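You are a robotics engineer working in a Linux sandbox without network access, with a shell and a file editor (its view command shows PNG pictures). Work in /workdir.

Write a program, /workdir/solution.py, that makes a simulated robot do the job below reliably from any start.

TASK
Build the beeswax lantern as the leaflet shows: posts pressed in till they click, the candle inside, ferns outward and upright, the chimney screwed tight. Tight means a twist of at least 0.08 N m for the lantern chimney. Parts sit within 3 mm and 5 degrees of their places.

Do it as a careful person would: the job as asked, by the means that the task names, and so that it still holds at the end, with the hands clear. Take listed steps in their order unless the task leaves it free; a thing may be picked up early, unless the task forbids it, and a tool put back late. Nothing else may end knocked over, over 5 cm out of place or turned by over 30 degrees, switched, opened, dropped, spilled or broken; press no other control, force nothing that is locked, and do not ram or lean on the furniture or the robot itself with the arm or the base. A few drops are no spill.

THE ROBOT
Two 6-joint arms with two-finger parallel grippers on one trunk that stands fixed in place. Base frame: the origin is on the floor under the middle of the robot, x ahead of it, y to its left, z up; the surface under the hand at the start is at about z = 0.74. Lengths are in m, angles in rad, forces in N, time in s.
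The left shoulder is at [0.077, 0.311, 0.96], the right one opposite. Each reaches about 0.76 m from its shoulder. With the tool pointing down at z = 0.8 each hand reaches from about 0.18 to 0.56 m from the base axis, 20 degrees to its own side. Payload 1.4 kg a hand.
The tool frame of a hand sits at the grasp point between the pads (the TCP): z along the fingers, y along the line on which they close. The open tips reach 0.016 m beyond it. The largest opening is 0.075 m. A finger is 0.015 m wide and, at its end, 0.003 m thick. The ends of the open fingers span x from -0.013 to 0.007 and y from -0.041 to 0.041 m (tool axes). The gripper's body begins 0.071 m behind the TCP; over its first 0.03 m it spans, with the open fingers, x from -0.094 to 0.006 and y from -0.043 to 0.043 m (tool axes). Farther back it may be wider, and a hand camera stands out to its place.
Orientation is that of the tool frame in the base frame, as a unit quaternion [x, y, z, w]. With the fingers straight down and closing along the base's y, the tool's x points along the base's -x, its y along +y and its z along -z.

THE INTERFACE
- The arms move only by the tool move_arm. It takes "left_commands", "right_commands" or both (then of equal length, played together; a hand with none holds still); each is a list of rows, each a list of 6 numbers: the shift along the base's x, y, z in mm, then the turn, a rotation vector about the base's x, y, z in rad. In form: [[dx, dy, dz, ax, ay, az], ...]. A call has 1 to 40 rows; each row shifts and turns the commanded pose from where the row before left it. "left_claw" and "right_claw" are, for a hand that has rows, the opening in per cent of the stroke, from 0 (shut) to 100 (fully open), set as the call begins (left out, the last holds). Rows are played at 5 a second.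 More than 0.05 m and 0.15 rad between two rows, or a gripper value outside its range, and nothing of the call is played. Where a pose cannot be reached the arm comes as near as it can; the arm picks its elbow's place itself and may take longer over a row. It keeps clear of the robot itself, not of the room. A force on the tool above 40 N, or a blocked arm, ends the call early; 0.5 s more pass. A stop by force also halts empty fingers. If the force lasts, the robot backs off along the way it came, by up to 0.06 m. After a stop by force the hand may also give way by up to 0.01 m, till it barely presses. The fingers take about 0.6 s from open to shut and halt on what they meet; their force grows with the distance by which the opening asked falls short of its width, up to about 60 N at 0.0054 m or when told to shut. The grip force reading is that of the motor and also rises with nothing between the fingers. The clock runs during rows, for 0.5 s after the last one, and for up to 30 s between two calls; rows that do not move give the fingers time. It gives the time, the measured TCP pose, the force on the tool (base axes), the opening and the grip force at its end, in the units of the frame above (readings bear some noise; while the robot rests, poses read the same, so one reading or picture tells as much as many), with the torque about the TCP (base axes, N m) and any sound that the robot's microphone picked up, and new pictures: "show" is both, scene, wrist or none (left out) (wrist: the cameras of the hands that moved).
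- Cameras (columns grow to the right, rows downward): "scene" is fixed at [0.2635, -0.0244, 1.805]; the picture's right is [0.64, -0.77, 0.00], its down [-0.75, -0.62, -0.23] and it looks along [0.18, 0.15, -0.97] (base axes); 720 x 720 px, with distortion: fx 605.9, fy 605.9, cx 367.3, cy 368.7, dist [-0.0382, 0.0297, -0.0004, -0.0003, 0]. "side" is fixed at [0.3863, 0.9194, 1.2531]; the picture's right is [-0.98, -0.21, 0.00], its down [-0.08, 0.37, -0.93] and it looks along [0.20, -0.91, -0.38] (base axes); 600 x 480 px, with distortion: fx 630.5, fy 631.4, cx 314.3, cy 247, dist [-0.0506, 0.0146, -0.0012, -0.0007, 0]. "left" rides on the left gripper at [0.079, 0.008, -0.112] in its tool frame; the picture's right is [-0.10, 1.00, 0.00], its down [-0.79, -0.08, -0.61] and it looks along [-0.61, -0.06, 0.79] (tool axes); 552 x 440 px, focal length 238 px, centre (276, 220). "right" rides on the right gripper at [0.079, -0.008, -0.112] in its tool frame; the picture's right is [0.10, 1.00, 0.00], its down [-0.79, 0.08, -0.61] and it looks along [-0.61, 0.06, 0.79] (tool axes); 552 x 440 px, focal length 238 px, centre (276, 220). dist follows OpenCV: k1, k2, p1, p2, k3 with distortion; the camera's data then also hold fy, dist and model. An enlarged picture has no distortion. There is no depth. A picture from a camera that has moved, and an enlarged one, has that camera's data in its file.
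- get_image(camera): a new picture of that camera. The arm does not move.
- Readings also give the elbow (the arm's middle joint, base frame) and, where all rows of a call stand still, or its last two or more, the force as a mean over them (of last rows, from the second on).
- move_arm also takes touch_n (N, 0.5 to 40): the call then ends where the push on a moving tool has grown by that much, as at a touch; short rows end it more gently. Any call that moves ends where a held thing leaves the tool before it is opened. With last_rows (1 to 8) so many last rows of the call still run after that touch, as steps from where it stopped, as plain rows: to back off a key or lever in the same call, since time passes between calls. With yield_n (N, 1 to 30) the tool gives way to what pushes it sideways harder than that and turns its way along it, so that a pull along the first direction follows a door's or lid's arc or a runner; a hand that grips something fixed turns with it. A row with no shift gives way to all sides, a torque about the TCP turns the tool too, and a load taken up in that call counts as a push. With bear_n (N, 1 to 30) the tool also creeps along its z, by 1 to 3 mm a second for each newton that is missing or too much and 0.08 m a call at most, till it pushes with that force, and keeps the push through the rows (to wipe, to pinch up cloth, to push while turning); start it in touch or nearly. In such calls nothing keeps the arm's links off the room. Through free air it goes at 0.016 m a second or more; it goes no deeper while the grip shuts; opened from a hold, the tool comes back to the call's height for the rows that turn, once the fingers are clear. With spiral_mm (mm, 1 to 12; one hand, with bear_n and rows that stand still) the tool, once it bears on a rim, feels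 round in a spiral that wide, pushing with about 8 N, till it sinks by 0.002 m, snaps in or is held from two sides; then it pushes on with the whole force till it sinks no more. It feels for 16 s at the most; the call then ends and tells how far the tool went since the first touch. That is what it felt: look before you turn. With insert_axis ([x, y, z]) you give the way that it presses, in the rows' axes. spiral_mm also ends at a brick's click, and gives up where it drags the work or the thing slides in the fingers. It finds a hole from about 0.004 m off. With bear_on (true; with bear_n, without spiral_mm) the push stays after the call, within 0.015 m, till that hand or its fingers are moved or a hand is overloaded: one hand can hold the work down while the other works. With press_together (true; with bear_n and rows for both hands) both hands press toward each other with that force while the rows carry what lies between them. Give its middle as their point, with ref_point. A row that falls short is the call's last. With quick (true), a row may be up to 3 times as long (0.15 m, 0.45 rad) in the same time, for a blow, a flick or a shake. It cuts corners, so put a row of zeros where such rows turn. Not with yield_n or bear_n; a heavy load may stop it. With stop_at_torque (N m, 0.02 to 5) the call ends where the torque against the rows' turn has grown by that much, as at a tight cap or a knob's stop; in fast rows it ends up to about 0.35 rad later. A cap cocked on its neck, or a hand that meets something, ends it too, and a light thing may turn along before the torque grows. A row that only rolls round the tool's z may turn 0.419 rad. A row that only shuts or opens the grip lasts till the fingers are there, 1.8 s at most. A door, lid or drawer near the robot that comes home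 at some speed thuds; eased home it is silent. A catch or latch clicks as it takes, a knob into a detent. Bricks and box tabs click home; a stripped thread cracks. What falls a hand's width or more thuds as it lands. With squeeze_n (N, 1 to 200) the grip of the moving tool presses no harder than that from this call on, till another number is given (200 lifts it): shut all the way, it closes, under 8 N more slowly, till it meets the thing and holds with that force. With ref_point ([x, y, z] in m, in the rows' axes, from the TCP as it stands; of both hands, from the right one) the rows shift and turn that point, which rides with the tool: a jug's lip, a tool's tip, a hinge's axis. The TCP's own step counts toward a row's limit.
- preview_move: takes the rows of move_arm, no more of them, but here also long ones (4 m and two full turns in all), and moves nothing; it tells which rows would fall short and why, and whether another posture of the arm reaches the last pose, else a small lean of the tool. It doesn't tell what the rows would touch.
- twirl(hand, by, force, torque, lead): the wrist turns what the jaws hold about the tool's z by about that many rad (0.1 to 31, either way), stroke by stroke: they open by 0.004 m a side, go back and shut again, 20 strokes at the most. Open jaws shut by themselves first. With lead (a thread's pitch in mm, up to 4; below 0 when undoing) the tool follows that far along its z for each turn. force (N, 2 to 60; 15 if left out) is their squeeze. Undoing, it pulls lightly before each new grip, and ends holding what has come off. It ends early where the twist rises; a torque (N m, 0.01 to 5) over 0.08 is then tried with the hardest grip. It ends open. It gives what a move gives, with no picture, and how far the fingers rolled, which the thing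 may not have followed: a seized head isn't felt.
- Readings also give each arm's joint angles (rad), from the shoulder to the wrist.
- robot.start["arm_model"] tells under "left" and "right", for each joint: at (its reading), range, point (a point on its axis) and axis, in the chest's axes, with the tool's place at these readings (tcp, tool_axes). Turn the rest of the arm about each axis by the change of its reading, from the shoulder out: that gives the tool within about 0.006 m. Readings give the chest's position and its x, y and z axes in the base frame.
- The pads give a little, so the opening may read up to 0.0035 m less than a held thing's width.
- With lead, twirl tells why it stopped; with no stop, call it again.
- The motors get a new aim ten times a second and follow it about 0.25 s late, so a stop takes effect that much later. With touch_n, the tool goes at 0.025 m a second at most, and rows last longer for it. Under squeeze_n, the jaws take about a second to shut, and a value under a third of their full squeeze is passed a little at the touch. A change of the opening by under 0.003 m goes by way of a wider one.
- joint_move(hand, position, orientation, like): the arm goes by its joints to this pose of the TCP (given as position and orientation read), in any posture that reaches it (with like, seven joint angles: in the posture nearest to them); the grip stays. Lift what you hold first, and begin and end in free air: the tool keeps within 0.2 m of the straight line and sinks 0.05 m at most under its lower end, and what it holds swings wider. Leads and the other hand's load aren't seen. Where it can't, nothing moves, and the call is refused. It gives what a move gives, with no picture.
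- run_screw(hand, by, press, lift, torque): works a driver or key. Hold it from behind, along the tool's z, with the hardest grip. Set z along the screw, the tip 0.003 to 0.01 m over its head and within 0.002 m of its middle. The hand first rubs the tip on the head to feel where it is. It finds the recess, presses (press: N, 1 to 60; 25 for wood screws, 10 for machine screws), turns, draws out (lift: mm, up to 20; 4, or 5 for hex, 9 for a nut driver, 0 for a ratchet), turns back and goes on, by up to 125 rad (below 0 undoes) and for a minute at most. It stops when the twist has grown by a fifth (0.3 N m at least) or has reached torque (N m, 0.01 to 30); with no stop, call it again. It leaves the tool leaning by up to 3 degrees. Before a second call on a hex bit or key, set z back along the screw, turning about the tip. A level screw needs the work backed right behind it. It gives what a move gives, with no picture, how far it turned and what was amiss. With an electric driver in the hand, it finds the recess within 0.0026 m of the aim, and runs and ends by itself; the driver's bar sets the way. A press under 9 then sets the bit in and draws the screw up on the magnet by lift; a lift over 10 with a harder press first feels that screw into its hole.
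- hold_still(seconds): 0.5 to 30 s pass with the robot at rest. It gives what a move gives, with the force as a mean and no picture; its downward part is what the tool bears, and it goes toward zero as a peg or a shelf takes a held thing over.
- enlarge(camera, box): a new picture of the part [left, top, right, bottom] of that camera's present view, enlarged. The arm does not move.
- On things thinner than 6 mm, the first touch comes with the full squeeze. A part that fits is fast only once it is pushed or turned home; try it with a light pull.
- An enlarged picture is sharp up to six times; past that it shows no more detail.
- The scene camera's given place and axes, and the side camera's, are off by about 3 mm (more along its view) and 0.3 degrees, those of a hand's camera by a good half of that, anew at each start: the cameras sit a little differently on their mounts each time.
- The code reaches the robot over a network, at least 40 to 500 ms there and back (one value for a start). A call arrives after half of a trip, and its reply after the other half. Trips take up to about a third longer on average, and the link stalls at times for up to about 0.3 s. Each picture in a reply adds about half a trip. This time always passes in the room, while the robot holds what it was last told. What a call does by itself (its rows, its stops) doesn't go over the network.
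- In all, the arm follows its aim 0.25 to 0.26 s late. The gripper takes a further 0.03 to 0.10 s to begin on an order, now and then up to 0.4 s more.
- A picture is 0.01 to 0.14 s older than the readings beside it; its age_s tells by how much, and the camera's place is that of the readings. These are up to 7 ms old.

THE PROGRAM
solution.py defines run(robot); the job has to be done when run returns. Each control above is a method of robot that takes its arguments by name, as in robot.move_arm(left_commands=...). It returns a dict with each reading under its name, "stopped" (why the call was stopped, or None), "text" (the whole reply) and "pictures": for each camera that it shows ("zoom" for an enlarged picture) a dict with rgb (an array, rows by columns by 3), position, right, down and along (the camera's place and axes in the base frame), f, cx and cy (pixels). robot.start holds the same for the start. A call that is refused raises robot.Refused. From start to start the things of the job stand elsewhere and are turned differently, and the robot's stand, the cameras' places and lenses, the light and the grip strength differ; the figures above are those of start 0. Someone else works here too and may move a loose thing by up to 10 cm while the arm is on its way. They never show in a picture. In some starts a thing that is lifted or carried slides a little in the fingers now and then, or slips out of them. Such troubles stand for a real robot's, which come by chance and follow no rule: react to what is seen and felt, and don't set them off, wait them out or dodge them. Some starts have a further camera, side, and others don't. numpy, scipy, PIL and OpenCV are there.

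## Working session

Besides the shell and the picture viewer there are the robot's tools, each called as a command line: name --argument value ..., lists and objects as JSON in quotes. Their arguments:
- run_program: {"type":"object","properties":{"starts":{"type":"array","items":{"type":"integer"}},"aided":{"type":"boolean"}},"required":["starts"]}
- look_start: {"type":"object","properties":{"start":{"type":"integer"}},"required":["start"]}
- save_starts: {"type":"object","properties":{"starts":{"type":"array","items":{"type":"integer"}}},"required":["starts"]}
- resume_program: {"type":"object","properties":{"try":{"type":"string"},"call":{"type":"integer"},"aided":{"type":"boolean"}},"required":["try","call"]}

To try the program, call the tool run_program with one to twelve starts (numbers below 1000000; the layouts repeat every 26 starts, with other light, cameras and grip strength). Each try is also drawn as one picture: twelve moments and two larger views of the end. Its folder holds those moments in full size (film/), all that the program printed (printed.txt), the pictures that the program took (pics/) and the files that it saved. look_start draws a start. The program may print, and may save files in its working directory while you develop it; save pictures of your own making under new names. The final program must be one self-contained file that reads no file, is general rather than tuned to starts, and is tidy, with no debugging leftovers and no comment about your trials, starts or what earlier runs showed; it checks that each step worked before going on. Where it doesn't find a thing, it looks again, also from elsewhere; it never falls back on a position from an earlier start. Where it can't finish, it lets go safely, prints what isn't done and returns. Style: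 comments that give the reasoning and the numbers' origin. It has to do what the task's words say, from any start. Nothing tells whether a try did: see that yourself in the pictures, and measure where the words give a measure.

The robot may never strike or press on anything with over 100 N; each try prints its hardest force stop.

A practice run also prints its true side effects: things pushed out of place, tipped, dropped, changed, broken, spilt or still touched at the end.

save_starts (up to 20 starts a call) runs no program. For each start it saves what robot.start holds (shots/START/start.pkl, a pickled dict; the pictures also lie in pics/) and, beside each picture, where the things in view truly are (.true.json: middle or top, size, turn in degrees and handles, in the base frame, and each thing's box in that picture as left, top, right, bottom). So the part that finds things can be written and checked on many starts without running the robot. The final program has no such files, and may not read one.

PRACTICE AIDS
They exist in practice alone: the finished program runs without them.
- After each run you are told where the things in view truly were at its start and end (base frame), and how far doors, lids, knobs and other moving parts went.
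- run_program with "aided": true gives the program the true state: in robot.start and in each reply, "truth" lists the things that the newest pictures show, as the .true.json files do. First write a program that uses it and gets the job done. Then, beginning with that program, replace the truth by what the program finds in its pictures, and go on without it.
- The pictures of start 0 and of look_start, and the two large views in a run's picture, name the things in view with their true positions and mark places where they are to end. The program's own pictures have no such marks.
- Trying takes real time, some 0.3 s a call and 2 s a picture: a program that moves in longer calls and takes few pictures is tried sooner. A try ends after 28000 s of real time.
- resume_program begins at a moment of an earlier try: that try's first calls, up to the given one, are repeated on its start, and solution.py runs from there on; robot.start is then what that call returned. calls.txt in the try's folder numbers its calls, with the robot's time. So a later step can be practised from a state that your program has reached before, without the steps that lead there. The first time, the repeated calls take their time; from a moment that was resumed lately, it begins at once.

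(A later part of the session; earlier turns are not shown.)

```bash
cd /workdir; cat src/00_head.py src/10_geometry.py src/40_hand.py
```

```text
"""Builds the beeswax lantern."""
import contextlib
import itertools
import math

import cv2
import numpy as np
from numpy.linalg import norm
from scipy.linalg import block_diag
from scipy.spatial import ConvexHull
from scipy.spatial.transform import Rotation


# ---------------------------------------------------------------------------
# Poses and the arms' kinematics
# ---------------------------------------------------------------------------
TABLE = 0.74
SIDE = {"left": 1.0, "right": -1.0}
OTHER = {"left": "right", "right": "left"}
DEG = np.pi / 180
UPRIGHT = np.array([0.0, 0.0, 1.0])
POINT_DOWN = np.diag([-1.0, 1.0, -1.0])     # the tool's axes with the fingers down

# Link lengths and joint ranges as robot.start["arm_model"] gives them.
UPPER_ARM = 0.264
FOREARM = np.hypot(0.245, 0.06)
FOREARM_BEND = np.arctan2(0.06, 0.245)
WRIST_DROP = 0.074
WRIST_TO_TCP = np.array([0.044, 0.0, 0.1663])
JOINT_LOW = np.array([-2.583, -1.536, 0.035, -1.536, 0.035, -2.059])
JOINT_HIGH = np.array([3.019, 2.059, 3.054, 1.536, 3.107, 2.059])


def rot_x(a):
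    c, s = math.cos(a), math.sin(a)
    return np.array([[1, 0, 0], [0, c, -s], [0, s, c]])


def rot_y(a):
    c, s = math.cos(a), math.sin(a)
    return np.array([[c, 0, s], [0, 1, 0], [-s, 0, c]])


def rot_z(a):
    c, s = math.cos(a), math.sin(a)
    return np.array([[c, -s, 0], [s, c, 0], [0, 0, 1]])


def rotation(vector):
    return cv2.Rodrigues(np.asarray(vector, float))[0]


def rotation_vector(R):
    return Rotation.from_matrix(R).as_rotvec()


def pose(R=None, p=(0, 0, 0)):
    T = np.eye(4)
    if R is not None:
        T[:3, :3] = R
    T[:3, 3] = p
    return T


def shift(x=0.0, y=0.0, z=0.0):
    return pose(None, (x, y, z))


def standing(x, y, yaw, z=TABLE):
    return pose(rot_z(yaw), (x, y, z))


def inverse(T):
    return pose(T[:3, :3].T, -T[:3, :3].T @ T[:3, 3])


def apply(T, points):
    return np.asarray(points) @ T[:3, :3].T + T[:3, 3]


def nudge(step):
    """The pose of a small step: three shifts, then a rotation vector."""
    return pose(rotation(step[3:]), step[:3])


def step_of(T):
    return np.concatenate([T[:3, 3], rotation_vector(T[:3, :3])])


def gap(A, B):
    """Distance and angle between two poses."""
    return norm(A[:3, 3] - B[:3, 3]), norm(rotation_vector(A[:3, :3].T @ B[:3, :3]))


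def between(A, B, part):
    turn = rotation_vector(B[:3, :3] @ A[:3, :3].T)
    return pose(rotation(turn * part) @ A[:3, :3], A[:3, 3] + (B[:3, 3] - A[:3, 3]) * part)


def yaw_of(T):
    return math.atan2(T[1, 0] - T[0, 1], T[0, 0] + T[1, 1])


def lean_of(T):
    return math.acos(min(1.0, max(-1.0, T[2, 2])))


def wrap(angle, period=2 * np.pi):
    return (angle + period / 2) % period - period / 2


def unit(v):
    return v / np.maximum(norm(v, axis=-1, keepdims=True), 1e-12)


def tool_axes(heading, tilt):
    """Fingers tilted from straight down toward `heading`; they close level."""
    return rot_z(heading) @ rot_y(-tilt) @ POINT_DOWN


def shoulder(hand):
    return np.array([0.06, 0.3 * SIDE[hand], 0.96])


def bearing(hand, point):
    d = np.asarray(point)[:2] - shoulder(hand)[:2]
    return math.atan2(d[1], d[0])


def chain(hand, q):
    """The tool's pose, and a point on and the direction of each joint's axis."""
    s = SIDE[hand]
    R1 = rot_z(-s * q[0])
    p2 = shoulder(hand) + R1[:, 0] * 0.02
    R2 = R1 @ rot_y(q[1])
    p3 = p2 + R2[:, 2] * UPPER_ARM
    R3 = R2 @ rot_y(q[2] - np.pi / 2)
    p4 = p3 + R3 @ (0.245, 0, 0.06)
    R4 = R3 @ rot_y(q[3] - np.pi / 2)
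    p5 = p4 - R4[:, 2] * WRIST_DROP
    R5 = R4 @ rot_x(s * (q[4] - np.pi / 2))
    R = R5 @ rot_z(s * q[5]) @ POINT_DOWN
    points = np.array([shoulder(hand), p2, p3, p4, p5, p5])
    axes = np.array([-s * UPRIGHT, R1[:, 1], R1[:, 1], R1[:, 1], s * R4[:, 0], s * R5[:, 2]])
    return pose(R, p5 + R @ WRIST_TO_TCP), points, axes


def forward(hand, q):
    return chain(hand, q)[0]


def jacobian(hand, q):
    """The TCP's shift and turn (base axes) for each joint's turn."""
    T, points, axes = chain(hand, q)
    return np.vstack([np.cross(axes, T[:3, 3] - points).T, axes.T])


def solve_joints(hand, T, least_bend=0.0):
    """Joint angles (elbow up) for a tool pose, or for the nearest within reach, and the reach to spare in m."""
    s, R = SIDE[hand], T[:3, :3]
    w = T[:3, 3] - R @ WRIST_TO_TCP - shoulder(hand)
    swing = math.atan2(w[1], w[0])
    M = rot_z(-swing) @ R @ POINT_DOWN
    pitch = math.atan2(M[0, 2], M[2, 2])
    sway = -math.asin(min(1.0, max(-1.0, M[1, 2])))
    roll = math.atan2(M[1, 0], M[1, 1])
    r = math.hypot(w[0], w[1]) - 0.02 + WRIST_DROP * math.sin(pitch)
    z = w[2] + WRIST_DROP * math.cos(pitch)
    d = math.hypot(r, z)
    bend = math.acos(min(math.cos(least_bend), max(-1.0, (d * d - UPPER_ARM ** 2 - FOREARM ** 2) / (2 * UPPER_ARM * FOREARM))))
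    q2 = math.atan2(r, z) - math.atan2(FOREARM * math.sin(bend), UPPER_ARM + FOREARM * math.cos(bend))
    q3 = bend + FOREARM_BEND
    q = np.array([-s * swing, q2, q3, pitch - q2 - q3 + np.pi, s * sway + np.pi / 2, s * roll])
    return q, UPPER_ARM + FOREARM - d


def within_range(hand, q):
    """The nearest joint angles inside the ranges, with the elbow not quite straight."""
    if q[2] < FOREARM_BEND + 0.1:
        q = solve_joints(hand, forward(hand, q), least_bend=0.1)[0]
    return np.clip(q, JOINT_LOW + 0.01, JOINT_HIGH - 0.01)


def ease_of(q, spare):
    """How far joint angles lie inside the arm's range, in rad; below 0 is out of reach.

    0.1 m of spare reach counts as 1 rad.
    """
    return min((q - JOINT_LOW).min(), (JOINT_HIGH - q).min(), spare * 10)


# ---------------------------------------------------------------------------
# A hand: where it truly is, and how to move it finely
# ---------------------------------------------------------------------------
class Trouble(Exception):
    """A step did not work."""


class Calibration:
    """A Kalman filter on what sets the true hand apart from its readings.

    The state holds six joint offsets, the shift and tilt of the arm's foot,
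    four joints' give under their load, a shift at the tool, and a small rest
    that holds only near the present posture.
    """
    SPREAD = np.array([0.003, 0.008, 0.008, 0.035, 0.03, 0.03] + [0.01, 0.01, 0.007] + [0.011] * 3
                      + [0.0006, 0.0006, 0.003, 0.003] + [0.0015] * 3 + [0.0008] * 3 + [0.003] * 3)
    GIVE = np.array([0.0007, 0.0003, 0.003, 0.002])     # rad per N m at joints 2 to 5
    PLAY = np.array([0.0023, 0, 0, 0, 0.0008, 0.0005])  # joints whose weight does not take up their play

    def __init__(self, name):
        self.name = name
        self.state = np.zeros(len(self.SPREAD))
        self.state[12:16] = self.GIVE
        self.doubt = np.diag(self.SPREAD ** 2)
        self.slack = np.zeros(6)

    def terms(self, q):
        T, points, axes = chain(self.name, q)
        back = T[:3, :3].T
        J = block_diag(back, back) @ jacobian(self.name, q)
        masses = [(1.2, (points[1] + points[2]) / 2, 2), (1.2, (points[2] + points[3]) / 2, 3),
                  (0.85, points[4], 5), (0.7, apply(T, (-0.04, 0, -0.11)), 6)]
        load = [sum(np.cross(at - points[j], (0, 0, -9.81 * kg)) @ axes[j] for kg, at, joints in masses if joints > j)
                for j in range(1, 5)]
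        lever = np.cross(np.eye(3), T[:3, 3] - (0.42, 0.1 * SIDE[self.name], 0.85)).T
        foot = np.block([[back, back @ lever], [np.zeros((3, 3)), back]])
        return np.hstack([J, foot, J[:, 1:5] * load, np.eye(6)[:, :3], np.eye(6)]), J

    def slack_after(self, turn):
        return np.clip(self.slack - turn, -self.PLAY, self.PLAY)

    def moved(self, turn):
        """The joints turned: the play is taken up, and the local rest fades."""
        self.slack = self.slack_after(turn)
        stays = math.exp(-norm(turn) / 0.5)
        self.state[-6:] *= stays
        self.doubt[-6:] *= stays
        self.doubt[:, -6:] *= stays
        self.doubt[-6:, -6:] += np.diag(self.SPREAD[-6:] ** 2) * (1 - stays ** 2)

    def error(self, q, slack):
        X, J = self.terms(q)
        return X @ self.state + J @ slack

    def spread(self, q):
        X = self.terms(q)[0]
        return X @ self.doubt @ X.T

    def learn(self, q, error, doubt):
        """Takes over an error measured by a fit that began from this filter's own guess."""
        self.doubt[-6:, -6:] += np.diag(self.SPREAD[-6:] ** 2) * 0.2
        X = self.terms(q)[0]
        S = X @ self.doubt @ X.T
        gain = self.doubt @ X.T @ np.linalg.inv(S)
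        self.state += gain @ (error - self.error(q, self.slack))
        self.doubt -= gain @ (S - doubt) @ gain.T


class Hand(Body):
    """A hand as a body at its true pose, with its readings and its command."""
    margin = 0.002
    # The joints' stiffness (N m/rad: torque over deflection in the readings), how far
    # friction holds each behind its command, and how much that lag scatters (rad).
    STIFFNESS = np.array([80.0, 80.0, 80.0, 10.0, 10.0, 10.0])
    LAG = np.array([0.003, 0.0105, 0.0055, 0.0035, 0.0047, 0.004])
    JERK = np.array([0.0015, 0.003, 0.0023, 0.002, 0.0017, 0.002])

    def __init__(self, robot, name):
        super().__init__("hand", np.eye(4), shape=PALM)
        self.robot, self.name = robot, name
        self.calibration = Calibration(name)
        self.q = None
        self.held = self.grip = self.span = None      # the part in the fingers, how it is held, and their opening on it
        self.clicked = False
        self.note(robot.start)
        self.regain_command()
        self.misplaced = []
        # The camera's place on the hand, as its data give it.
        turn = {"left": (-0.4958, -0.5467, 1.6017), "right": (-0.5336, -0.4831, 1.4159)}[name]
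        self.camera = Frame(pose(rotation(turn), (0.079, 0.0077 * SIDE[name], -0.1123)), self)

    def note(self, reply):
        self.reply = reply
        self.opening = reply[self.name + "_gripper_width"]
        self.shape = gripper_shape(self.opening)
        self.force = np.array(reply[self.name + "_wrist_force"])
        # A post snaps into its socket and pops out of it.
        heard = " ".join(line for line in reply["text"].splitlines() if line.startswith("heard"))
        self.clicked = "snap" in heard or self.clicked and "pop" not in heard
        # The joint angles are the finest reading of the pose; the third of the seven is a dummy.
        self.note_joints(np.delete(reply[self.name + "_joint angles"], 2))

    def note_joints(self, q):
        if self.q is not None:
            self.calibration.moved(q - self.q)
        self.q, self.read = q, forward(self.name, q)
        self.T = self.read @ nudge(self.calibration.error(q, self.calibration.slack))

    def hold(self, thing, grip):
        thing.attach(self)
        self.held, self.grip, self.span, self.clicked = thing, grip, self.opening, False

    def release(self):
        thing, self.held = self.held, None
        if thing:
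            thing.attach(None)
        return thing

    def spread(self):
        return self.calibration.spread(self.q)

    def learn(self, fit):
        self.calibration.learn(self.q, step_of(inverse(self.read) @ self.T), fit.doubt(self))

    def joints_for(self, T):
        """What the joints will read when the hand is truly at T, and the reach to spare."""
        read = T
        for _ in range(2):
            q = solve_joints(self.name, read)[0]
            read = T @ inverse(nudge(self.calibration.error(q, self.calibration.slack_after(q - self.q))))
        return solve_joints(self.name, read)

    def ease(self, T):
        """How far a true pose lies inside the arm's range; see `ease_of`."""
        return ease_of(*self.joints_for(T))

    def view(self, points=None, least=100):
        """A picture from this hand's camera: all of it, or enlarged round the points."""
        if points is None:
            picture = self.robot.get_image(camera=self.name)["pictures"][self.name]
        else:
            local = apply(inverse(self.camera.world()), points)
            pixels = local[:, :2] / np.maximum(local[:, 2:], 0.02) * 238 + (276, 220)
            picture = zoom(self.robot, self.name, pixels, (552, 440), least)
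        # The camera's data carry the readings to a further decimal, apart from a constant shift.
        C = camera_pose(picture)
        self.misplaced.append(C[:3, 3] - (self.read @ self.camera.T)[:3, 3])
        C[:3, 3] -= np.mean(self.misplaced, 0)
        self.note_joints(solve_joints(self.name, C @ inverse(self.camera.T))[0])
        return View(picture, self.camera)

    def play(self, path, claw=None, **options):
        """Plays commanded joint angles, one set a row; False if the call was stopped."""
        rows = [self.command]
        for B in [forward(self.name, within_range(self.name, q)) for q in path]:
            distance, angle = gap(rows[-1], B)
            # A row may span 0.05 m and 0.15 rad at the most.
            count, A = max(1, math.ceil(max(distance / 0.045, angle / 0.14))), rows[-1]
            rows += [between(A, B, (k + 1) / count) for k in range(count)]
        for first in range(1, len(rows), 40):
            call = {self.name + "_commands": [self.row_to(T) for T in rows[first:first + 40]], **options}
            if claw is not None:
                call[self.name + "_claw"] = float(np.clip(claw / FULL_OPENING * 100, 0, 100))
            self.note(self.robot.move_arm(**call))
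            halted = self.reply["stopped"] or "out of reach" in self.reply["text"]
            if halted:
                self.regain_command()
            if self.held and self.grip.width and self.opening < 0.6 * self.span:
                thing = self.release()
                thing.T = settled(thing)
                raise Trouble("the %s slipped out of the fingers" % thing.kind)
            if halted:
                return False
        return True

    def row_to(self, T):
        """The next row. The robot counts in tenths of a mm, so the command is kept as it is rounded."""
        way = (T[:3, 3] - self.command[:3, 3]).round(4)
        turn = rotation_vector(T[:3, :3] @ self.command[:3, :3].T).round(4)
        self.command = pose(rotation(turn) @ self.command[:3, :3], self.command[:3, 3] + way)
        return [*(way * 1000).tolist(), *turn.tolist()]

    def regain_command(self):
        """Rows add to the last command, which no reading tells; a move to a given pose sets it anew."""
        reply, self.command = self.reply, self.read
        try:
            self.note(self.robot.joint_move(hand=self.name, position=self.read[:3, 3].tolist(),
                                            orientation=Rotation.from_matrix(self.read[:3, :3]).as_quat().tolist(),
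                                            like=np.insert(self.q, 2, 0).tolist()))
        except self.robot.Refused:
            pass    # The robot puts the command of a stopped call close to the measured pose.
        self.reply = reply

    def aim(self):
        return solve_joints(self.name, self.command)[0]

    def wait(self, rows=2, **options):
        return self.play([self.aim()] * rows, **options)

    def follow(self, path, **options):
        """Goes through joint angles, with each joint's command ahead by its friction's lag."""
        path = np.array([self.q] + list(path))
        lead, rows = np.clip(self.aim() - self.q, -self.LAG, self.LAG), []
        for step, q in zip(np.diff(path, axis=0), path[1:]):
            # A joint that hardly moves keeps its lead; one that moves needs all of it.
            lead = np.clip(lead + step * 6, -self.LAG, self.LAG)
            rows.append(q + lead)
        return self.play(rows + rows[-1:], **options)

    def glide(self, T, step=0.006, **options):
        """A straight move to a true pose, by `step` m a row."""
        distance, angle = gap(self.T, T)
        count = max(1, math.ceil(max(distance, angle * 0.2) / step))
        return self.follow([self.joints_for(between(self.T, T, (k + 1) / count))[0] for k in range(count)], **options)

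    def steer(self, frame, goal, tolerance, tries=10):
        """Brings a frame that rides with the hand to within `tolerance` (goal's axes) of a pose.

        Each joint that is moved lands a little at random, so only those are moved
        whose gain is worth more than their scatter.
        """
        scale = block_diag(goal[:3, :3].T, goal[:3, :3].T) / np.array(tolerance)[:, None]
        for attempt in range(tries + 1):
            now = frame.world()
            error = scale @ np.concatenate([goal[:3, 3] - now[:3, 3], rotation_vector(goal[:3, :3] @ now[:3, :3].T)])
            if abs(error).max() < 1 or attempt == tries:
                break
            J = jacobian(self.name, self.q)
            J[:3] += np.cross(J[3:].T, now[:3, 3] - self.read[:3, 3]).T
            J = scale @ J
            scatter = norm(J, axis=0) ** 2 * self.JERK ** 2
            options = []
            for used in itertools.product((0, 1), repeat=6):
                if any(used):
                    A = J * used
                    turn = np.linalg.solve(A.T @ A + np.eye(6) * 400, A.T @ error)
                    options.append((norm(A @ turn - error) ** 2 + 0.5 * scatter @ used, turn))
            turn = min(options, key=lambda option: option[0])[1]
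            way, lead = np.sign(turn), self.aim() - self.q
            # A joint that sticks though it has its usual lead keeps what it has.
            lead = np.where(way == 0, lead * 0.5, way * np.maximum(self.LAG, way * lead))
            if not self.play([self.q + turn + lead] * 2):
                return False
        return abs(error).max() < 1

    def yielding(self, q, force, point, torque=0.0):
        """The command that presses with `force` at a point (base frame) while the joints stay at q."""
        T = forward(self.name, q)
        wrench = np.concatenate([force, np.cross(point - T[:3, 3], force) + torque])
        return q + jacobian(self.name, q).T @ wrench / self.STIFFNESS
```

```bash
cd /workdir; cat src/70_work.py
```

```text
# ---------------------------------------------------------------------------
# Handling things
# ---------------------------------------------------------------------------
# How well a pose is known, as standard deviations of shifts (m) and turns (rad).
RESTING = (0.001, 0.001, 0.0002, 0.002, 0.002, 0.01)        # a thing on the table, seen before
NUDGED = (0.012, 0.012, 0.0005, 0.004, 0.004, 0.1)          # one that may have been pushed
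IN_SLOT = {"post": (0.0007, 0.0007, 0.0003, 0.015, 0.015, 0.015),       # a part in its holder,
           "pane": (0.0015, 0.0005, 0.0003, 0.04, 0.003, 0.008)}        # where it has room to lean
IN_HAND = (0.003, 0.001, 0.005, 0.003, 0.035, 0.003)        # a gripped part (tool axes), which may slide along the pads
GRASP_TOLERANCE = (0.0012, 0.0008, 0.0015, 0.02, 0.02, 0.02)
FOUND = 0.4         # the share of a thing's edges that a picture must show; a true match has 0.6 to 0.95
AWKWARD = 2.0       # a way to carry a thing that costs more than this is avoided; see `Bench.strain`
RUBBING = 0.053     # the mean radius of a dragged thing's underside
ARM_SPRING = 150    # N a metre, sideways: the wrist's 10 N m a radian at a lever of 0.25 m
DOWN = -UPRIGHT


def up(T, height):
    return shift(z=height) @ T


def corners_of(body):
    signs = np.array(list(itertools.product((-1, 1), repeat=3)))
    return np.vstack([apply(body.world() @ B, half * signs) for B, half in body.shape.bounds])


def turns(count):
    return [pose(rot_z(2 * np.pi * k / count)) for k in range(count)]


def cheapest(options):
    """Of tuples that begin with a cost, the one with the least."""
    return min(options, key=lambda option: option[0], default=(np.inf,))


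def between_pads(part, across=IN_HAND[1]):
    """Lays a held part's y along the tool's, as the pads do, and gives the spread of its pose."""
    y = part.T[:3, 1] * np.sign(part.T[1, 1])
    part.T = pose(rotation(np.cross(y, (0, 1, 0)))) @ part.T
    back = part.T[:3, :3].T
    carry = np.block([[back, back @ np.cross(np.eye(3), part.T[:3, 3]).T], [np.zeros((3, 3)), back]])
    return carry @ np.diag(np.square([IN_HAND[0], across, *IN_HAND[2:]])) @ carry.T


def tool_at(point, tilt, heading=0.0, pad=(0, 0, 0)):
    """The tool's pose that brings `pad` (tool axes) to a point; angles in degrees."""
    R = tool_axes(heading * DEG, tilt * DEG)
    return pose(R, point - R @ pad)


class Grip:
    """A way to hold a part: the tool's pose in the part's axes, and what goes with it.

    `dip` is how far the hand comes straight down onto the grip, `rise` how far it
    then lifts, and `cost` how much less this grip is liked than the best one.
    """

    def __init__(self, tool, width, opening, dip, rise, cost=0.0):
        self.tool, self.width, self.opening = tool, width, opening
        self.dip, self.rise, self.cost = dip, rise, cost
        self.release = min(opening, width + 0.009)


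class Seat(Frame):
    """Where a part may go; `cost` tells how much less it is liked than the best place."""

    def __init__(self, T, parent, cost=0.0):
        super().__init__(T, parent)
        self.cost = cost


class Bench:
    """The two hands and the things on the table; seeing them, and moving among them."""

    def __init__(self, robot):
        self.robot = robot
        self.hands = [Hand(robot, name) for name in SIDE]
        self.things = [Body("trunk", np.eye(4))]
        self.front_edge = None
        self.lookout = None

    def other(self, hand):
        return self.hands[hand is self.hands[0]]

    def nearest_hand(self, thing):
        return min(self.hands, key=lambda hand: norm(shoulder(hand.name) - thing.world()[:3, 3]))

    def all(self, kind):
        return [thing for thing in self.things if thing.kind == kind]

    def family(self, body):
        """A body with all that rides on it."""
        return [thing for thing in self.things if body in thing.lineage()]

    def apart_from(self, *frames):
        return [thing for thing in self.things if not set(frames) & set(thing.lineage())]

    def limbs(self):
        return self.hands + [arm_body(hand) for hand in self.hands]

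    def screens(self):
        return self.things + self.limbs()

    def skin(self, hand, opening=0.0):
        """Points all over a hand, opened at least so wide, and over what it holds (tool axes)."""
        skin = gripper_skin(max(hand.opening, opening))
        return np.vstack([skin, apply(hand.held.T, hand.held.shape.skin())]) if hand.held else skin

    def park(self, hand, swing=40):
        """Off to its side, where the arm hides nothing from the scene camera."""
        s, self.lookout = SIDE[hand.name], None
        T = shift(*shoulder(hand.name)) @ pose(rot_z(s * swing * DEG)) @ pose(tool_axes(0, 10 * DEG), (0.25, 0, 0.06))
        if gap(hand.T, T)[0] > 0.04:
            self.travel(hand, T)

    def travel(self, hand, T, claw=None):
        """Through free air to a true pose."""
        other = self.other(hand)
        if Obstacles(self.apart_from(hand)).clearance(hand.T, self.skin(hand)) < 0.004:
            self.withdraw(hand)
        route = Route(hand, Obstacles(self.apart_from(hand) + [other, arm_body(other)]), self.skin(hand, claw or 0))
        corners = route.find(hand.q, within_range(hand.name, hand.joints_for(T)[0]))
        if corners is None:
            raise Trouble("no free way for the %s hand" % hand.name)
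        # The arm trails its command by a quarter second, so it goes slowly where it is near things.
        path, last, pace = [], hand.q, 0.03
        for q in route.steps(corners, 0.012):
            if abs((q - last) * Route.PACE).max() > pace:
                path.append(q)
                last, pace = q, np.interp(route.clearance(q), (0.015, 0.05), (0.03, 0.1))
        if not hand.follow(path + corners[-1:], claw=claw):
            raise Trouble("the %s hand was stopped on its way" % hand.name)

    def withdraw(self, hand):
        """Straight up, till the hand and what it holds are clear of all else."""
        obstacles, skin, height = Obstacles(self.apart_from(hand)), self.skin(hand), 0.0
        while obstacles.clearance(up(hand.T, height), skin) < 0.025 and hand.ease(up(hand.T, height + 0.01)) > 0 and height < 0.16:
            height += 0.01
        if height:
            hand.glide(up(hand.T, height), step=0.004)

    def strain(self, hand, T, heights, skin, obstacles, spare=0.0):
        """How awkward it is to be at these heights above T, the last of them 0; infinite if it can't be done."""
        ease = 1.0
        for height in heights:
            q, reach = hand.joints_for(up(T, height))
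            ease = min(ease, ease_of(q, reach))
            if ease < 0.025:
                return np.inf
        room = min(obstacles.clearance(T, skin), apply(T, PALM_SKIN)[:, 2].min() - TABLE,
                   arm_clearance(hand.name, q, obstacles, apply(T, skin))) - spare
        if room < 0.001:
            return np.inf
        return np.interp(ease, (0.025, 0.1, 0.2, 0.3), (2.5, 0.45, 0.1, 0)) + max(0, 1 - room / 0.012) ** 2 + 0.05 * q[5] ** 2

    def vantage(self, eye, T, points, owner, screens, facing=0.0):
        """Takes an empty hand to where its camera sees the points round T; False if there is no such place.

        `facing` is the cosine that the line of sight should have with T's y axis.
        """
        target, options = T[:3, 3], []
        for heading, tilt, distance, aside in itertools.product(range(-105, 106, 15), (20, 35, 50, 65),
                                                                (0.13, 0.19, 0.26), (0, -0.45, 0.45)):
            # Beyond the fingertips, a little toward the camera's side, the view is free.
            spot = (0.015, aside * (distance + 0.11), distance)
            place = tool_at(target, tilt, bearing(eye.name, target) / DEG + heading, spot)
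            lens = (place @ eye.camera.T)[:3, 3]
            slant = max(0, facing - abs(unit(lens - target) @ T[:3, 1]))
            options.append((4 * distance + 0.4 * abs(aside) + 6 * slant ** 2, place, lens))
        obstacles, skin, best = Obstacles(screens), gripper_skin(FULL_OPENING), (np.inf,)
        for cost, place, lens in sorted(options, key=lambda option: option[0]):
            if cost < best[0]:
                cost += self.strain(eye, place, (0,), skin, obstacles, spare=0.025)
            if cost < best[0]:
                best = cheapest([best, (cost + 3 * (1 - unhidden(lens, points, screens, owner).mean()), place)])
        if len(best) > 1:
            self.travel(eye, best[1], claw=FULL_OPENING)
        return len(best) > 1

    def overviews(self):
        """Views of the table, each from elsewhere or with the arms elsewhere."""
        cameras = [name for name in ("scene", "side") if name in self.robot.start["pictures"]]
        for swing in (40, -15):
            for hand in self.hands:
                self.park(hand, swing)
            for name in cameras:
                picture = self.robot.get_image(camera=name)["pictures"][name]
                yield View(picture, Frame(camera_pose(picture)))
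        for hand, swing in itertools.product(self.hands, (-30, 20)):
            if not hand.held:
                turn = pose(rot_z(SIDE[hand.name] * swing * DEG), shoulder(hand.name))
                self.travel(hand, turn @ pose(tool_axes(0, 5 * DEG), (0.25, 0, 0.1)), claw=FULL_OPENING)
                yield hand.view()
                self.park(hand)

    def survey(self):
        """Checks that each loose thing is in its place, and seeks those that are not."""
        sought = [thing for thing in self.things if thing.parent is None and thing.kind in CUES]
        for view in self.overviews():
            chart = Chart(view)
            if self.front_edge is None:
                self.front_edge = chart.front_edge()
            if not self.all("leaflet"):
                self.things += [Body("leaflet", T) for T in [chart.leaflet()] if T is not None]
            for search in (False, True):
                for thing in list(sought):
                    family, others, before = self.family(thing), self.apart_from(*sought) + self.limbs(), thing.T
                    if search:
                        score = chart.find(thing, family, others)
                    else:
                        score = chart.match(thing, family, self.screens(), before, surveyed(thing), 12)[0] - 0.15
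                    # The grain of the table top matches the rest's few thin bars more easily.
                    score -= 0.2 * (thing.kind == "roof rest")
                    distance, angle = gap(before, thing.T)
                    # What a hand's camera has measured from close by is finer than this view.
                    if score < FOUND or distance < 0.008 and angle < 0.1:
                        thing.T = before
                    if score >= FOUND:
                        thing.doubt = surveyed(thing)
                        sought.remove(thing)
            # The roof may hide its rest altogether, and an empty holder is of no more use.
            sought_parts = [thing for thing in sought if thing.kind in GRIPS or len(self.family(thing)) > 1]
            if not sought_parts:
                return
        raise Trouble("the %s is nowhere to be seen" % sought_parts[0].kind)

    def look(self, hand, thing):
        """Measures how the hand stands to a thing, and corrects both."""
        root = thing.lineage()[-1]
        views = [hand.view(), hand.view(corners_of(thing))]
        loose = {part: IN_SLOT[part.kind] for part in self.family(root) if part is not root and root.kind in PITCH}
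        best = (np.inf,)
        for doubt, frame in ((root.doubt, hand), (root.doubt, root), (NUDGED, root)):
            fit = Fit(views, self.family(root), self.screens(), {hand: hand.spread(), root: doubt, **loose}).locate(frame)
            for part in loose:
                if fit.support([part])[0] < 0.6 and fit.support([part])[1] > 20:
                    fit.locate(part)
            share = min(fit.support([thing])[0], fit.support()[0])
            if -share < best[0] - 0.08:
                best = (-share, fit, [frame.T for frame in fit.frames])
            fit.undo()
            if share > 0.7:
                break
        _, fit, poses = best
        if -best[0] < FOUND:
            raise Trouble("the %s is not where it was" % thing.kind)
        for frame, T in zip(fit.frames, poses):
            frame.T = T
        hand.learn(fit)
        root.doubt = fit.doubt(root) + np.diag(np.square(RESTING))

    def inspect(self, hand, thing, **how):
        """Takes an empty hand to where it sees a thing, and looks at it."""
        other, points = self.other(hand), apply(thing.world(), thing.shape.points[::3])
        T = pose(thing.world()[:3, :3], corners_of(thing).mean(0))
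        if not self.vantage(hand, T, points, thing, self.things + [other, arm_body(other)], **how):
            raise Trouble("there is no place from which to see the %s" % thing.kind)
        self.look(hand, thing)


class Handling(Bench):
    """Taking, carrying, dragging and inserting."""

    def choose(self, thing, grips, seats, height):
        """The easiest way to carry a thing to a seat, which it enters from `height` above.

        Returns its cost, the hand, the grip, the turn of the thing's axes (one
        that its symmetry allows) to which the grip refers, and the seat.
        """
        obstacles = Obstacles(self.apart_from(thing), table=False)
        symmetry, best = turns(SYMMETRY[thing.kind]), (np.inf,)
        held = thing.parent in self.hands
        for hand, grip in [(thing.parent, thing.parent.grip)] if held else itertools.product(self.hands, grips):
            if grip.cost >= best[0]:
                continue
            skin, heights = gripper_skin(grip.opening), (max(grip.dip, grip.rise), 0)
            pick = (0.0, np.eye(4)) if held else cheapest(
                (self.strain(hand, thing.world() @ turn @ grip.tool, heights, skin, obstacles), turn) for turn in symmetry)
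            if pick[0] + grip.cost < best[0]:
                skin = gripper_skin(grip.release)
                place = cheapest((self.strain(hand, seat.world() @ grip.tool, (height, 0), skin, obstacles) + seat.cost, seat)
                                 for seat in seats)
                best = cheapest([best, (pick[0] + place[0] + grip.cost, hand, grip, pick[1], place[-1])])
        return best

    def reach_for(self, hand, thing, grip):
        """Brings the open fingers round a thing, looking from afar and from close by."""
        def grasp(height, aside=0.0):
            return up(thing.world() @ grip.tool @ shift(y=aside), height)

        self.park(self.other(hand))
        self.travel(hand, grasp(grip.dip + 0.01) @ shift(z=-0.03), claw=grip.opening)
        self.look(hand, thing)
        hand.glide(grasp(grip.dip))
        self.look(hand, thing)
        # The camera's mount is 1.5 mm in doubt; a fingertip that has to enter a slot may land beside it.
        for aside in np.array([0, 0, 0.8, -0.8, 0, 1.6, -1.6, 2.4, -2.4]) / 1000:
            hand.steer(hand, grasp(grip.dip, aside), GRASP_TOLERANCE, tries=6)
            hand.glide(grasp(0, aside), step=0.004)
            if hand.T[2, 3] < grasp(0.006)[2, 3]:
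                hand.steer(hand, grasp(0, aside), GRASP_TOLERANCE, tries=4)
                return
            hand.glide(grasp(grip.dip, aside))
        raise Trouble("the fingers do not get round the %s" % thing.kind)

    def pinch(self, hand, thing, grip, squeeze=200):
        hand.wait(6, claw=0.0, squeeze_n=squeeze)
        # The pads give by up to 3.5 mm.
        if not max(0.0015, grip.width - 0.0045) < hand.opening < grip.width + 0.004:
            self.let_go(hand, grip)
            raise Trouble("the fingers missed the %s" % thing.kind)

    def take(self, hand, thing, grip):
        self.reach_for(hand, thing, grip)
        self.pinch(hand, thing, grip)
        hand.hold(thing, grip)
        # The fingers bring it to their middle.
        thing.T = shift(y=-(thing.T @ grip.tool)[1, 3]) @ thing.T
        hand.glide(up(hand.T, grip.rise), step=0.004)

    def let_go(self, hand, grip, rise=True):
        """Takes the strain off, opens and rises."""
        hand.play([hand.q] * 2)
        hand.release()
        hand.wait(3, claw=grip.release)
        if rise:
            hand.glide(up(hand.T, grip.dip + 0.004), step=0.005)

    def free_spots(self, thing, keep_clear=()):
        """Places on the table where a thing may wait, within easy reach of a hand."""
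        obstacles = Obstacles(self.apart_from(thing, *self.all("trunk")) + list(keep_clear), table=False)
        radius, here = abs(thing.shape.points[:, :2]).max(), thing.world()[:3, 3]
        grid = np.array(list(itertools.product(np.arange(max(self.front_edge + radius + 0.03, 0.26), 0.65, 0.02),
                                               np.arange(-0.44, 0.45, 0.02), [TABLE + 0.01])))
        room = obstacles.distances(grid, 0.2) - radius * 1.2
        spots = []
        for name in SIDE:
            costs = (((norm(grid - shoulder(name), axis=1) - 0.5) / 0.1) ** 2 + norm(grid - here, axis=1)
                     + np.maximum(0, 1 - room / 0.06) ** 2 * 2 + np.where(room < 0.02, np.inf, 0))
            for _ in range(8):
                k = costs.argmin()
                spots += [Seat(standing(*grid[k, :2], bearing(name, grid[k]) + turn), None, costs[k]) for turn in (0, -0.5, 0.5)]
                costs[norm(grid - grid[k], axis=1) < 0.05] = np.inf
        return spots

    def set_aside(self, thing, grips, keep_clear=()):
        """Carries a thing to a free spot from which it is easy to take."""
        cost, *plan = self.choose(thing, grips, self.free_spots(thing, keep_clear), 0.03)
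        if cost == np.inf:
            raise Trouble("the %s is out of reach" % thing.kind)
        hand, grip, turn, spot = plan
        if not hand.held:
            thing.T = thing.T @ turn
            self.take(hand, thing, grip)
        self.travel(hand, up(spot.T, 0.03) @ inverse(thing.T))
        # The soft arm takes up the 6 mm by which it aims too low.
        self.lower(hand, spot, 0.004, 0.004)
        self.lower(hand, spot, -0.006)
        self.let_go(hand, grip)
        thing.T, thing.doubt = standing(*thing.T[:2, 3], yaw_of(thing.T)), surveyed(thing)

    def fetch(self, thing, grips, seats, height):
        """Takes a thing so that it can go to one of the seats; one that is too far for that is first brought nearer."""
        cost, *plan = self.choose(thing, grips, seats, height)
        if cost > AWKWARD and thing.kind in CUES:
            self.set_aside(thing, grips)
            cost, *plan = self.choose(thing, grips, seats, height)
        if cost == np.inf:
            raise Trouble("the %s can't be brought to its place" % thing.kind)
        hand, grip, turn, seat = plan
        if not hand.held:
            thing.T = thing.T @ turn
            self.take(hand, thing, grip)
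        return hand, seat

    def hold_for(self, thing, grips, goal):
        """The easiest hold by which an empty hand can slide a thing to a pose: its cost, the hand and the grip."""
        obstacles = Obstacles([other for other in self.things if other is not thing], table=False)
        best = (np.inf,)
        for hand, grip in itertools.product(self.hands, grips):
            cost, skin = np.inf if hand.held else grip.cost, gripper_skin(grip.width)
            for part in (0, 1, 0.5):
                if cost < best[0]:
                    cost += self.strain(hand, between(thing.T, goal, part) @ grip.tool, (grip.dip, 0), skin, obstacles)
            best = cheapest([best, (cost, hand, grip)])
        return best

    def best_goal(self, thing, grips, goals, effort):
        """Of poses, each with a cost, the best to slide a thing to; `effort` tells how hard it is to go on from there."""
        obstacles, skin, start, best = Obstacles(self.apart_from(thing), table=False), thing.shape.skin(0.02), thing.T, (np.inf,)
        obstacles.halves[:, 2] += 0.05      # only the outlines count
        options = []
        for cost, T in goals:
            room = min(obstacles.clearance(between(start, T, part), skin) for part in (0.2, 0.4, 0.6, 0.8, 1))
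            if room > -0.01:
                options.append((cost + (max(0, 0.022 - room) / 0.006) ** 2, T))
        for cost, T in sorted(options, key=lambda option: option[0]):
            if cost < best[0]:
                cost += self.hold_for(thing, grips, T)[0] / 3
            if cost < best[0]:
                thing.T = T
                best = cheapest([best, (cost + effort(), T)])
                thing.T = start
        if len(best) == 1:
            raise Trouble("the %s is out of reach" % thing.kind)
        return best[1]

    def drag(self, thing, grips, goal, force, down):
        """Slides a thing over the table toward a pose, against about `force` N of friction.

        The fingertips press it `down` and pinch it; a grip of no width is a hook.
        Where no one hold serves all the way, it goes a part of it.
        """
        for goal in [between(thing.T, goal, part) for part in (1, 0.6, 0.3)]:
            cost, *plan = self.hold_for(thing, grips, goal)
            if cost < np.inf:
                break
        else:
            raise Trouble("the %s can't be drawn nearer" % thing.kind)
        hand, grip = plan
        self.reach_for(hand, thing, grip)
        hand.play([hand.yielding(hand.q, DOWN * down, hand.T[:3, 3])] * 2)
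        if grip.width:
            self.pinch(hand, thing, grip)
        start, loaded, most = thing.T, False, force + 2.5
        hand.hold(thing, grip)

        def left_to(T):
            """The shift and the turn to a pose; the turn as an arc at the friction's mean radius."""
            now = thing.world()
            return np.append(T[:2, 3] - now[:2, 3], RUBBING * wrap(yaw_of(T) - yaw_of(now)))

        # It goes in legs of 0.05 m. What one falls short by tells how much more force the next needs.
        for _ in range(math.ceil(norm(left_to(goal)) / 0.05) + 3):
            now, way = thing.world(), left_to(goal)
            if norm(way[:2]) < 0.008 and abs(way[2]) < RUBBING * 5 * DEG:
                break
            way *= min(1, 0.05 / norm(way))
            count, path = max(3, math.ceil(max(norm(way[:2]) / 0.005, abs(way[2]) / 0.002))), []
            for k in range(0 if loaded else -3, count + 1):
                gone, push = way * max(k, 0) / count, unit(way) * force * min(1, (k + 4) / 4)
                T = pose(rot_z(yaw_of(now) - yaw_of(start) + gone[2] / RUBBING) @ start[:3, :3], (*now[:2, 3] + gone[:2], start[2, 3]))
                path.append(hand.yielding(hand.joints_for(T @ inverse(thing.T))[0], (push[0], push[1], -down), T[:3, 3],
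                                          UPRIGHT * RUBBING * push[2]))
            # An arm that trails its command by over 0.11 m counts as blocked, and is let slack.
            loaded = hand.play(path + path[-1:])
            force = np.clip(force + left_to(T) @ unit(way) * ARM_SPRING, 0.5, most) if loaded else force * 0.95
        self.let_go(hand, grip)
        thing.T = pose(rot_z(yaw_of(thing.T) - yaw_of(start)) @ start[:3, :3], (*thing.T[:2, 3], start[2, 3]))
        thing.doubt = NUDGED
        self.withdraw(hand)
        self.look(hand, thing)

    def sight(self, hand, seat, mouth):
        """Measures the held part in the hand, and the hand over the seat."""
        part, root = hand.held, seat.lineage()[-1]
        half = abs(part.shape.points[:, :2]).max(0) + 0.008
        region = apply(seat.world(), [(*(half * corner), mouth + z) for corner in CORNERS for z in (-0.012, 0.025)])
        eyes = [eye for eye in (self.lookout, hand) if eye]
        views = {eye: [eye.view(), eye.view(region, 140)] for eye in eyes}
        everything, spread = sum(views.values(), []), between_pads(part)
        joint = Fit(everything, self.family(root) + [part], self.screens(),
                    {part: spread, root: root.doubt, **{eye: eye.spread() for eye in eyes}})
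        for eye in eyes:
            fit = Fit(views[eye], self.family(root), self.screens(), {eye: eye.spread(), root: root.doubt}).locate(eye)
            if fit.support()[0] < FOUND:
                joint.undo()
                raise Trouble("the %s is not where it was" % root.kind)
        fit = Fit(views[hand], [part], self.screens(), {part: spread}).locate(part)
        if self.lookout:
            # The hand's own camera has fixed it across the pads; the lookout sees it along them.
            fit = Fit(everything, [part], self.screens(), {part: between_pads(part, 0.0002)}).locate(part)
        if fit.support()[0] < FOUND:
            joint.undo()
            raise Trouble("the %s has moved in the fingers" % part.kind)
        joint.refine((0.001, 0.0007))
        for eye in eyes:
            eye.learn(joint)
        root.doubt = RESTING

    def insert(self, hand, seat, mouth, tolerance, clear):
        """Brings the held part over its seat, whose mouth is `mouth` up, and pecks till it sinks in.

        The joints land up to a millimetre off at random, so the first pecks all aim
        at the measured place; later ones feel round it.
        """
        part, entrance = hand.held, up(seat.world(), mouth)
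        self.travel(hand, up(entrance, clear) @ inverse(part.T))
        lowered = Body("hand", seat.world() @ inverse(part.T), shape=hand.shape)
        screens = self.apart_from(part) + [hand, arm_body(hand), lowered, arm_body(hand, hand.joints_for(lowered.T)[0])]
        eye, foot = self.other(hand), part.shape.points[part.shape.points[:, 2] < 0.02][::2]
        self.lookout = eye if self.vantage(eye, entrance, apply(up(entrance, 0.005), foot), None, screens, 0.75) else None
        self.sight(hand, seat, mouth)
        self.lower(hand, seat, mouth + 0.012, 0.006)
        around = [(0, 0)] * 4 + [(2, 0), (-2, 0), (0, 1.5), (0, -1.5), (0, 0), (0, 0), (3.5, 0), (-3.5, 0), (0, 2.5), (0, -2.5)]
        rim = 0.0
        for attempt, offset in enumerate(around):
            def aim(z):
                return up(seat.world(), mouth + z) @ shift(*np.multiply(offset, tolerance[:2]))

            if attempt % 2 == 0 or abs(rim) > 0.0018:
                hand.steer(part, aim(0.005 + max(rim, 0)), np.multiply(tolerance, 2), tries=4)
                self.sight(hand, seat, mouth)
            hand.steer(part, aim(0.002), tolerance, tries=6)
            hand.steer(part, aim(-0.005), tolerance, tries=1)
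            rim = self.above(hand, seat) - mouth
            if hand.clicked or rim < -min(0.0025, mouth / 2) and self.sink(hand, seat):
                return
        raise Trouble("the %s does not go in" % part.kind)

    def sink(self, hand, seat):
        """Lowers a part that has entered in growing steps, as long as it follows; else lifts it back."""
        entered, step = self.above(hand, seat), 0.006
        while self.above(hand, seat) > 0.004:
            aim = max(0.001, self.above(hand, seat) - step)
            self.lower(hand, seat, aim, 0.003)
            if not hand.clicked and (self.above(hand, seat) > aim + 0.003 or lean_of(hand.held.world()) > 0.05):
                self.lower(hand, seat, entered + 0.008, 0.004)
                return False
            step = min(0.022, step * 1.6)
        return True

    def above(self, hand, seat):
        """How high the held part is above its seat."""
        return (inverse(seat.world()) @ hand.held.world())[2, 3]

    def lower(self, hand, seat, height, step=0.002):
        hand.glide(up(seat.world(), height) @ inverse(hand.held.T), step=step)

    def press(self, hand, seat, newtons):
        """Presses the held part down on its seat, or pulls at it if `newtons` is below 0."""
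        q = hand.joints_for(up(seat.world(), self.above(hand, seat)) @ inverse(hand.held.T))[0]
        hand.play([hand.yielding(q, DOWN * newtons, hand.T[:3, 3])] * 3)

    def gauge(self, eyes, part, seat):
        """How high a part stands above its seat, as these hands' cameras see it; infinite if it isn't there."""
        root = seat.lineage()[-1]
        views = [view for eye in eyes for view in (eye.view(), eye.view(corners_of(part)))]
        free = {root: RESTING, part: (0.0005, 0.0005, 0.003, 0.01, 0.01, 0.01), **{eye: eye.spread() for eye in eyes}}
        fit = Fit(views, self.family(root), self.screens(), free).locate(part)
        # The level edges have to be there too: an empty groove's upright ones look like a pane's.
        if min(fit.support([part])[0], fit.support([part], level=True)[0] + 0.1) < FOUND:
            fit.undo()
            return np.inf
        return (inverse(seat.T) @ part.T)[2, 3]
```

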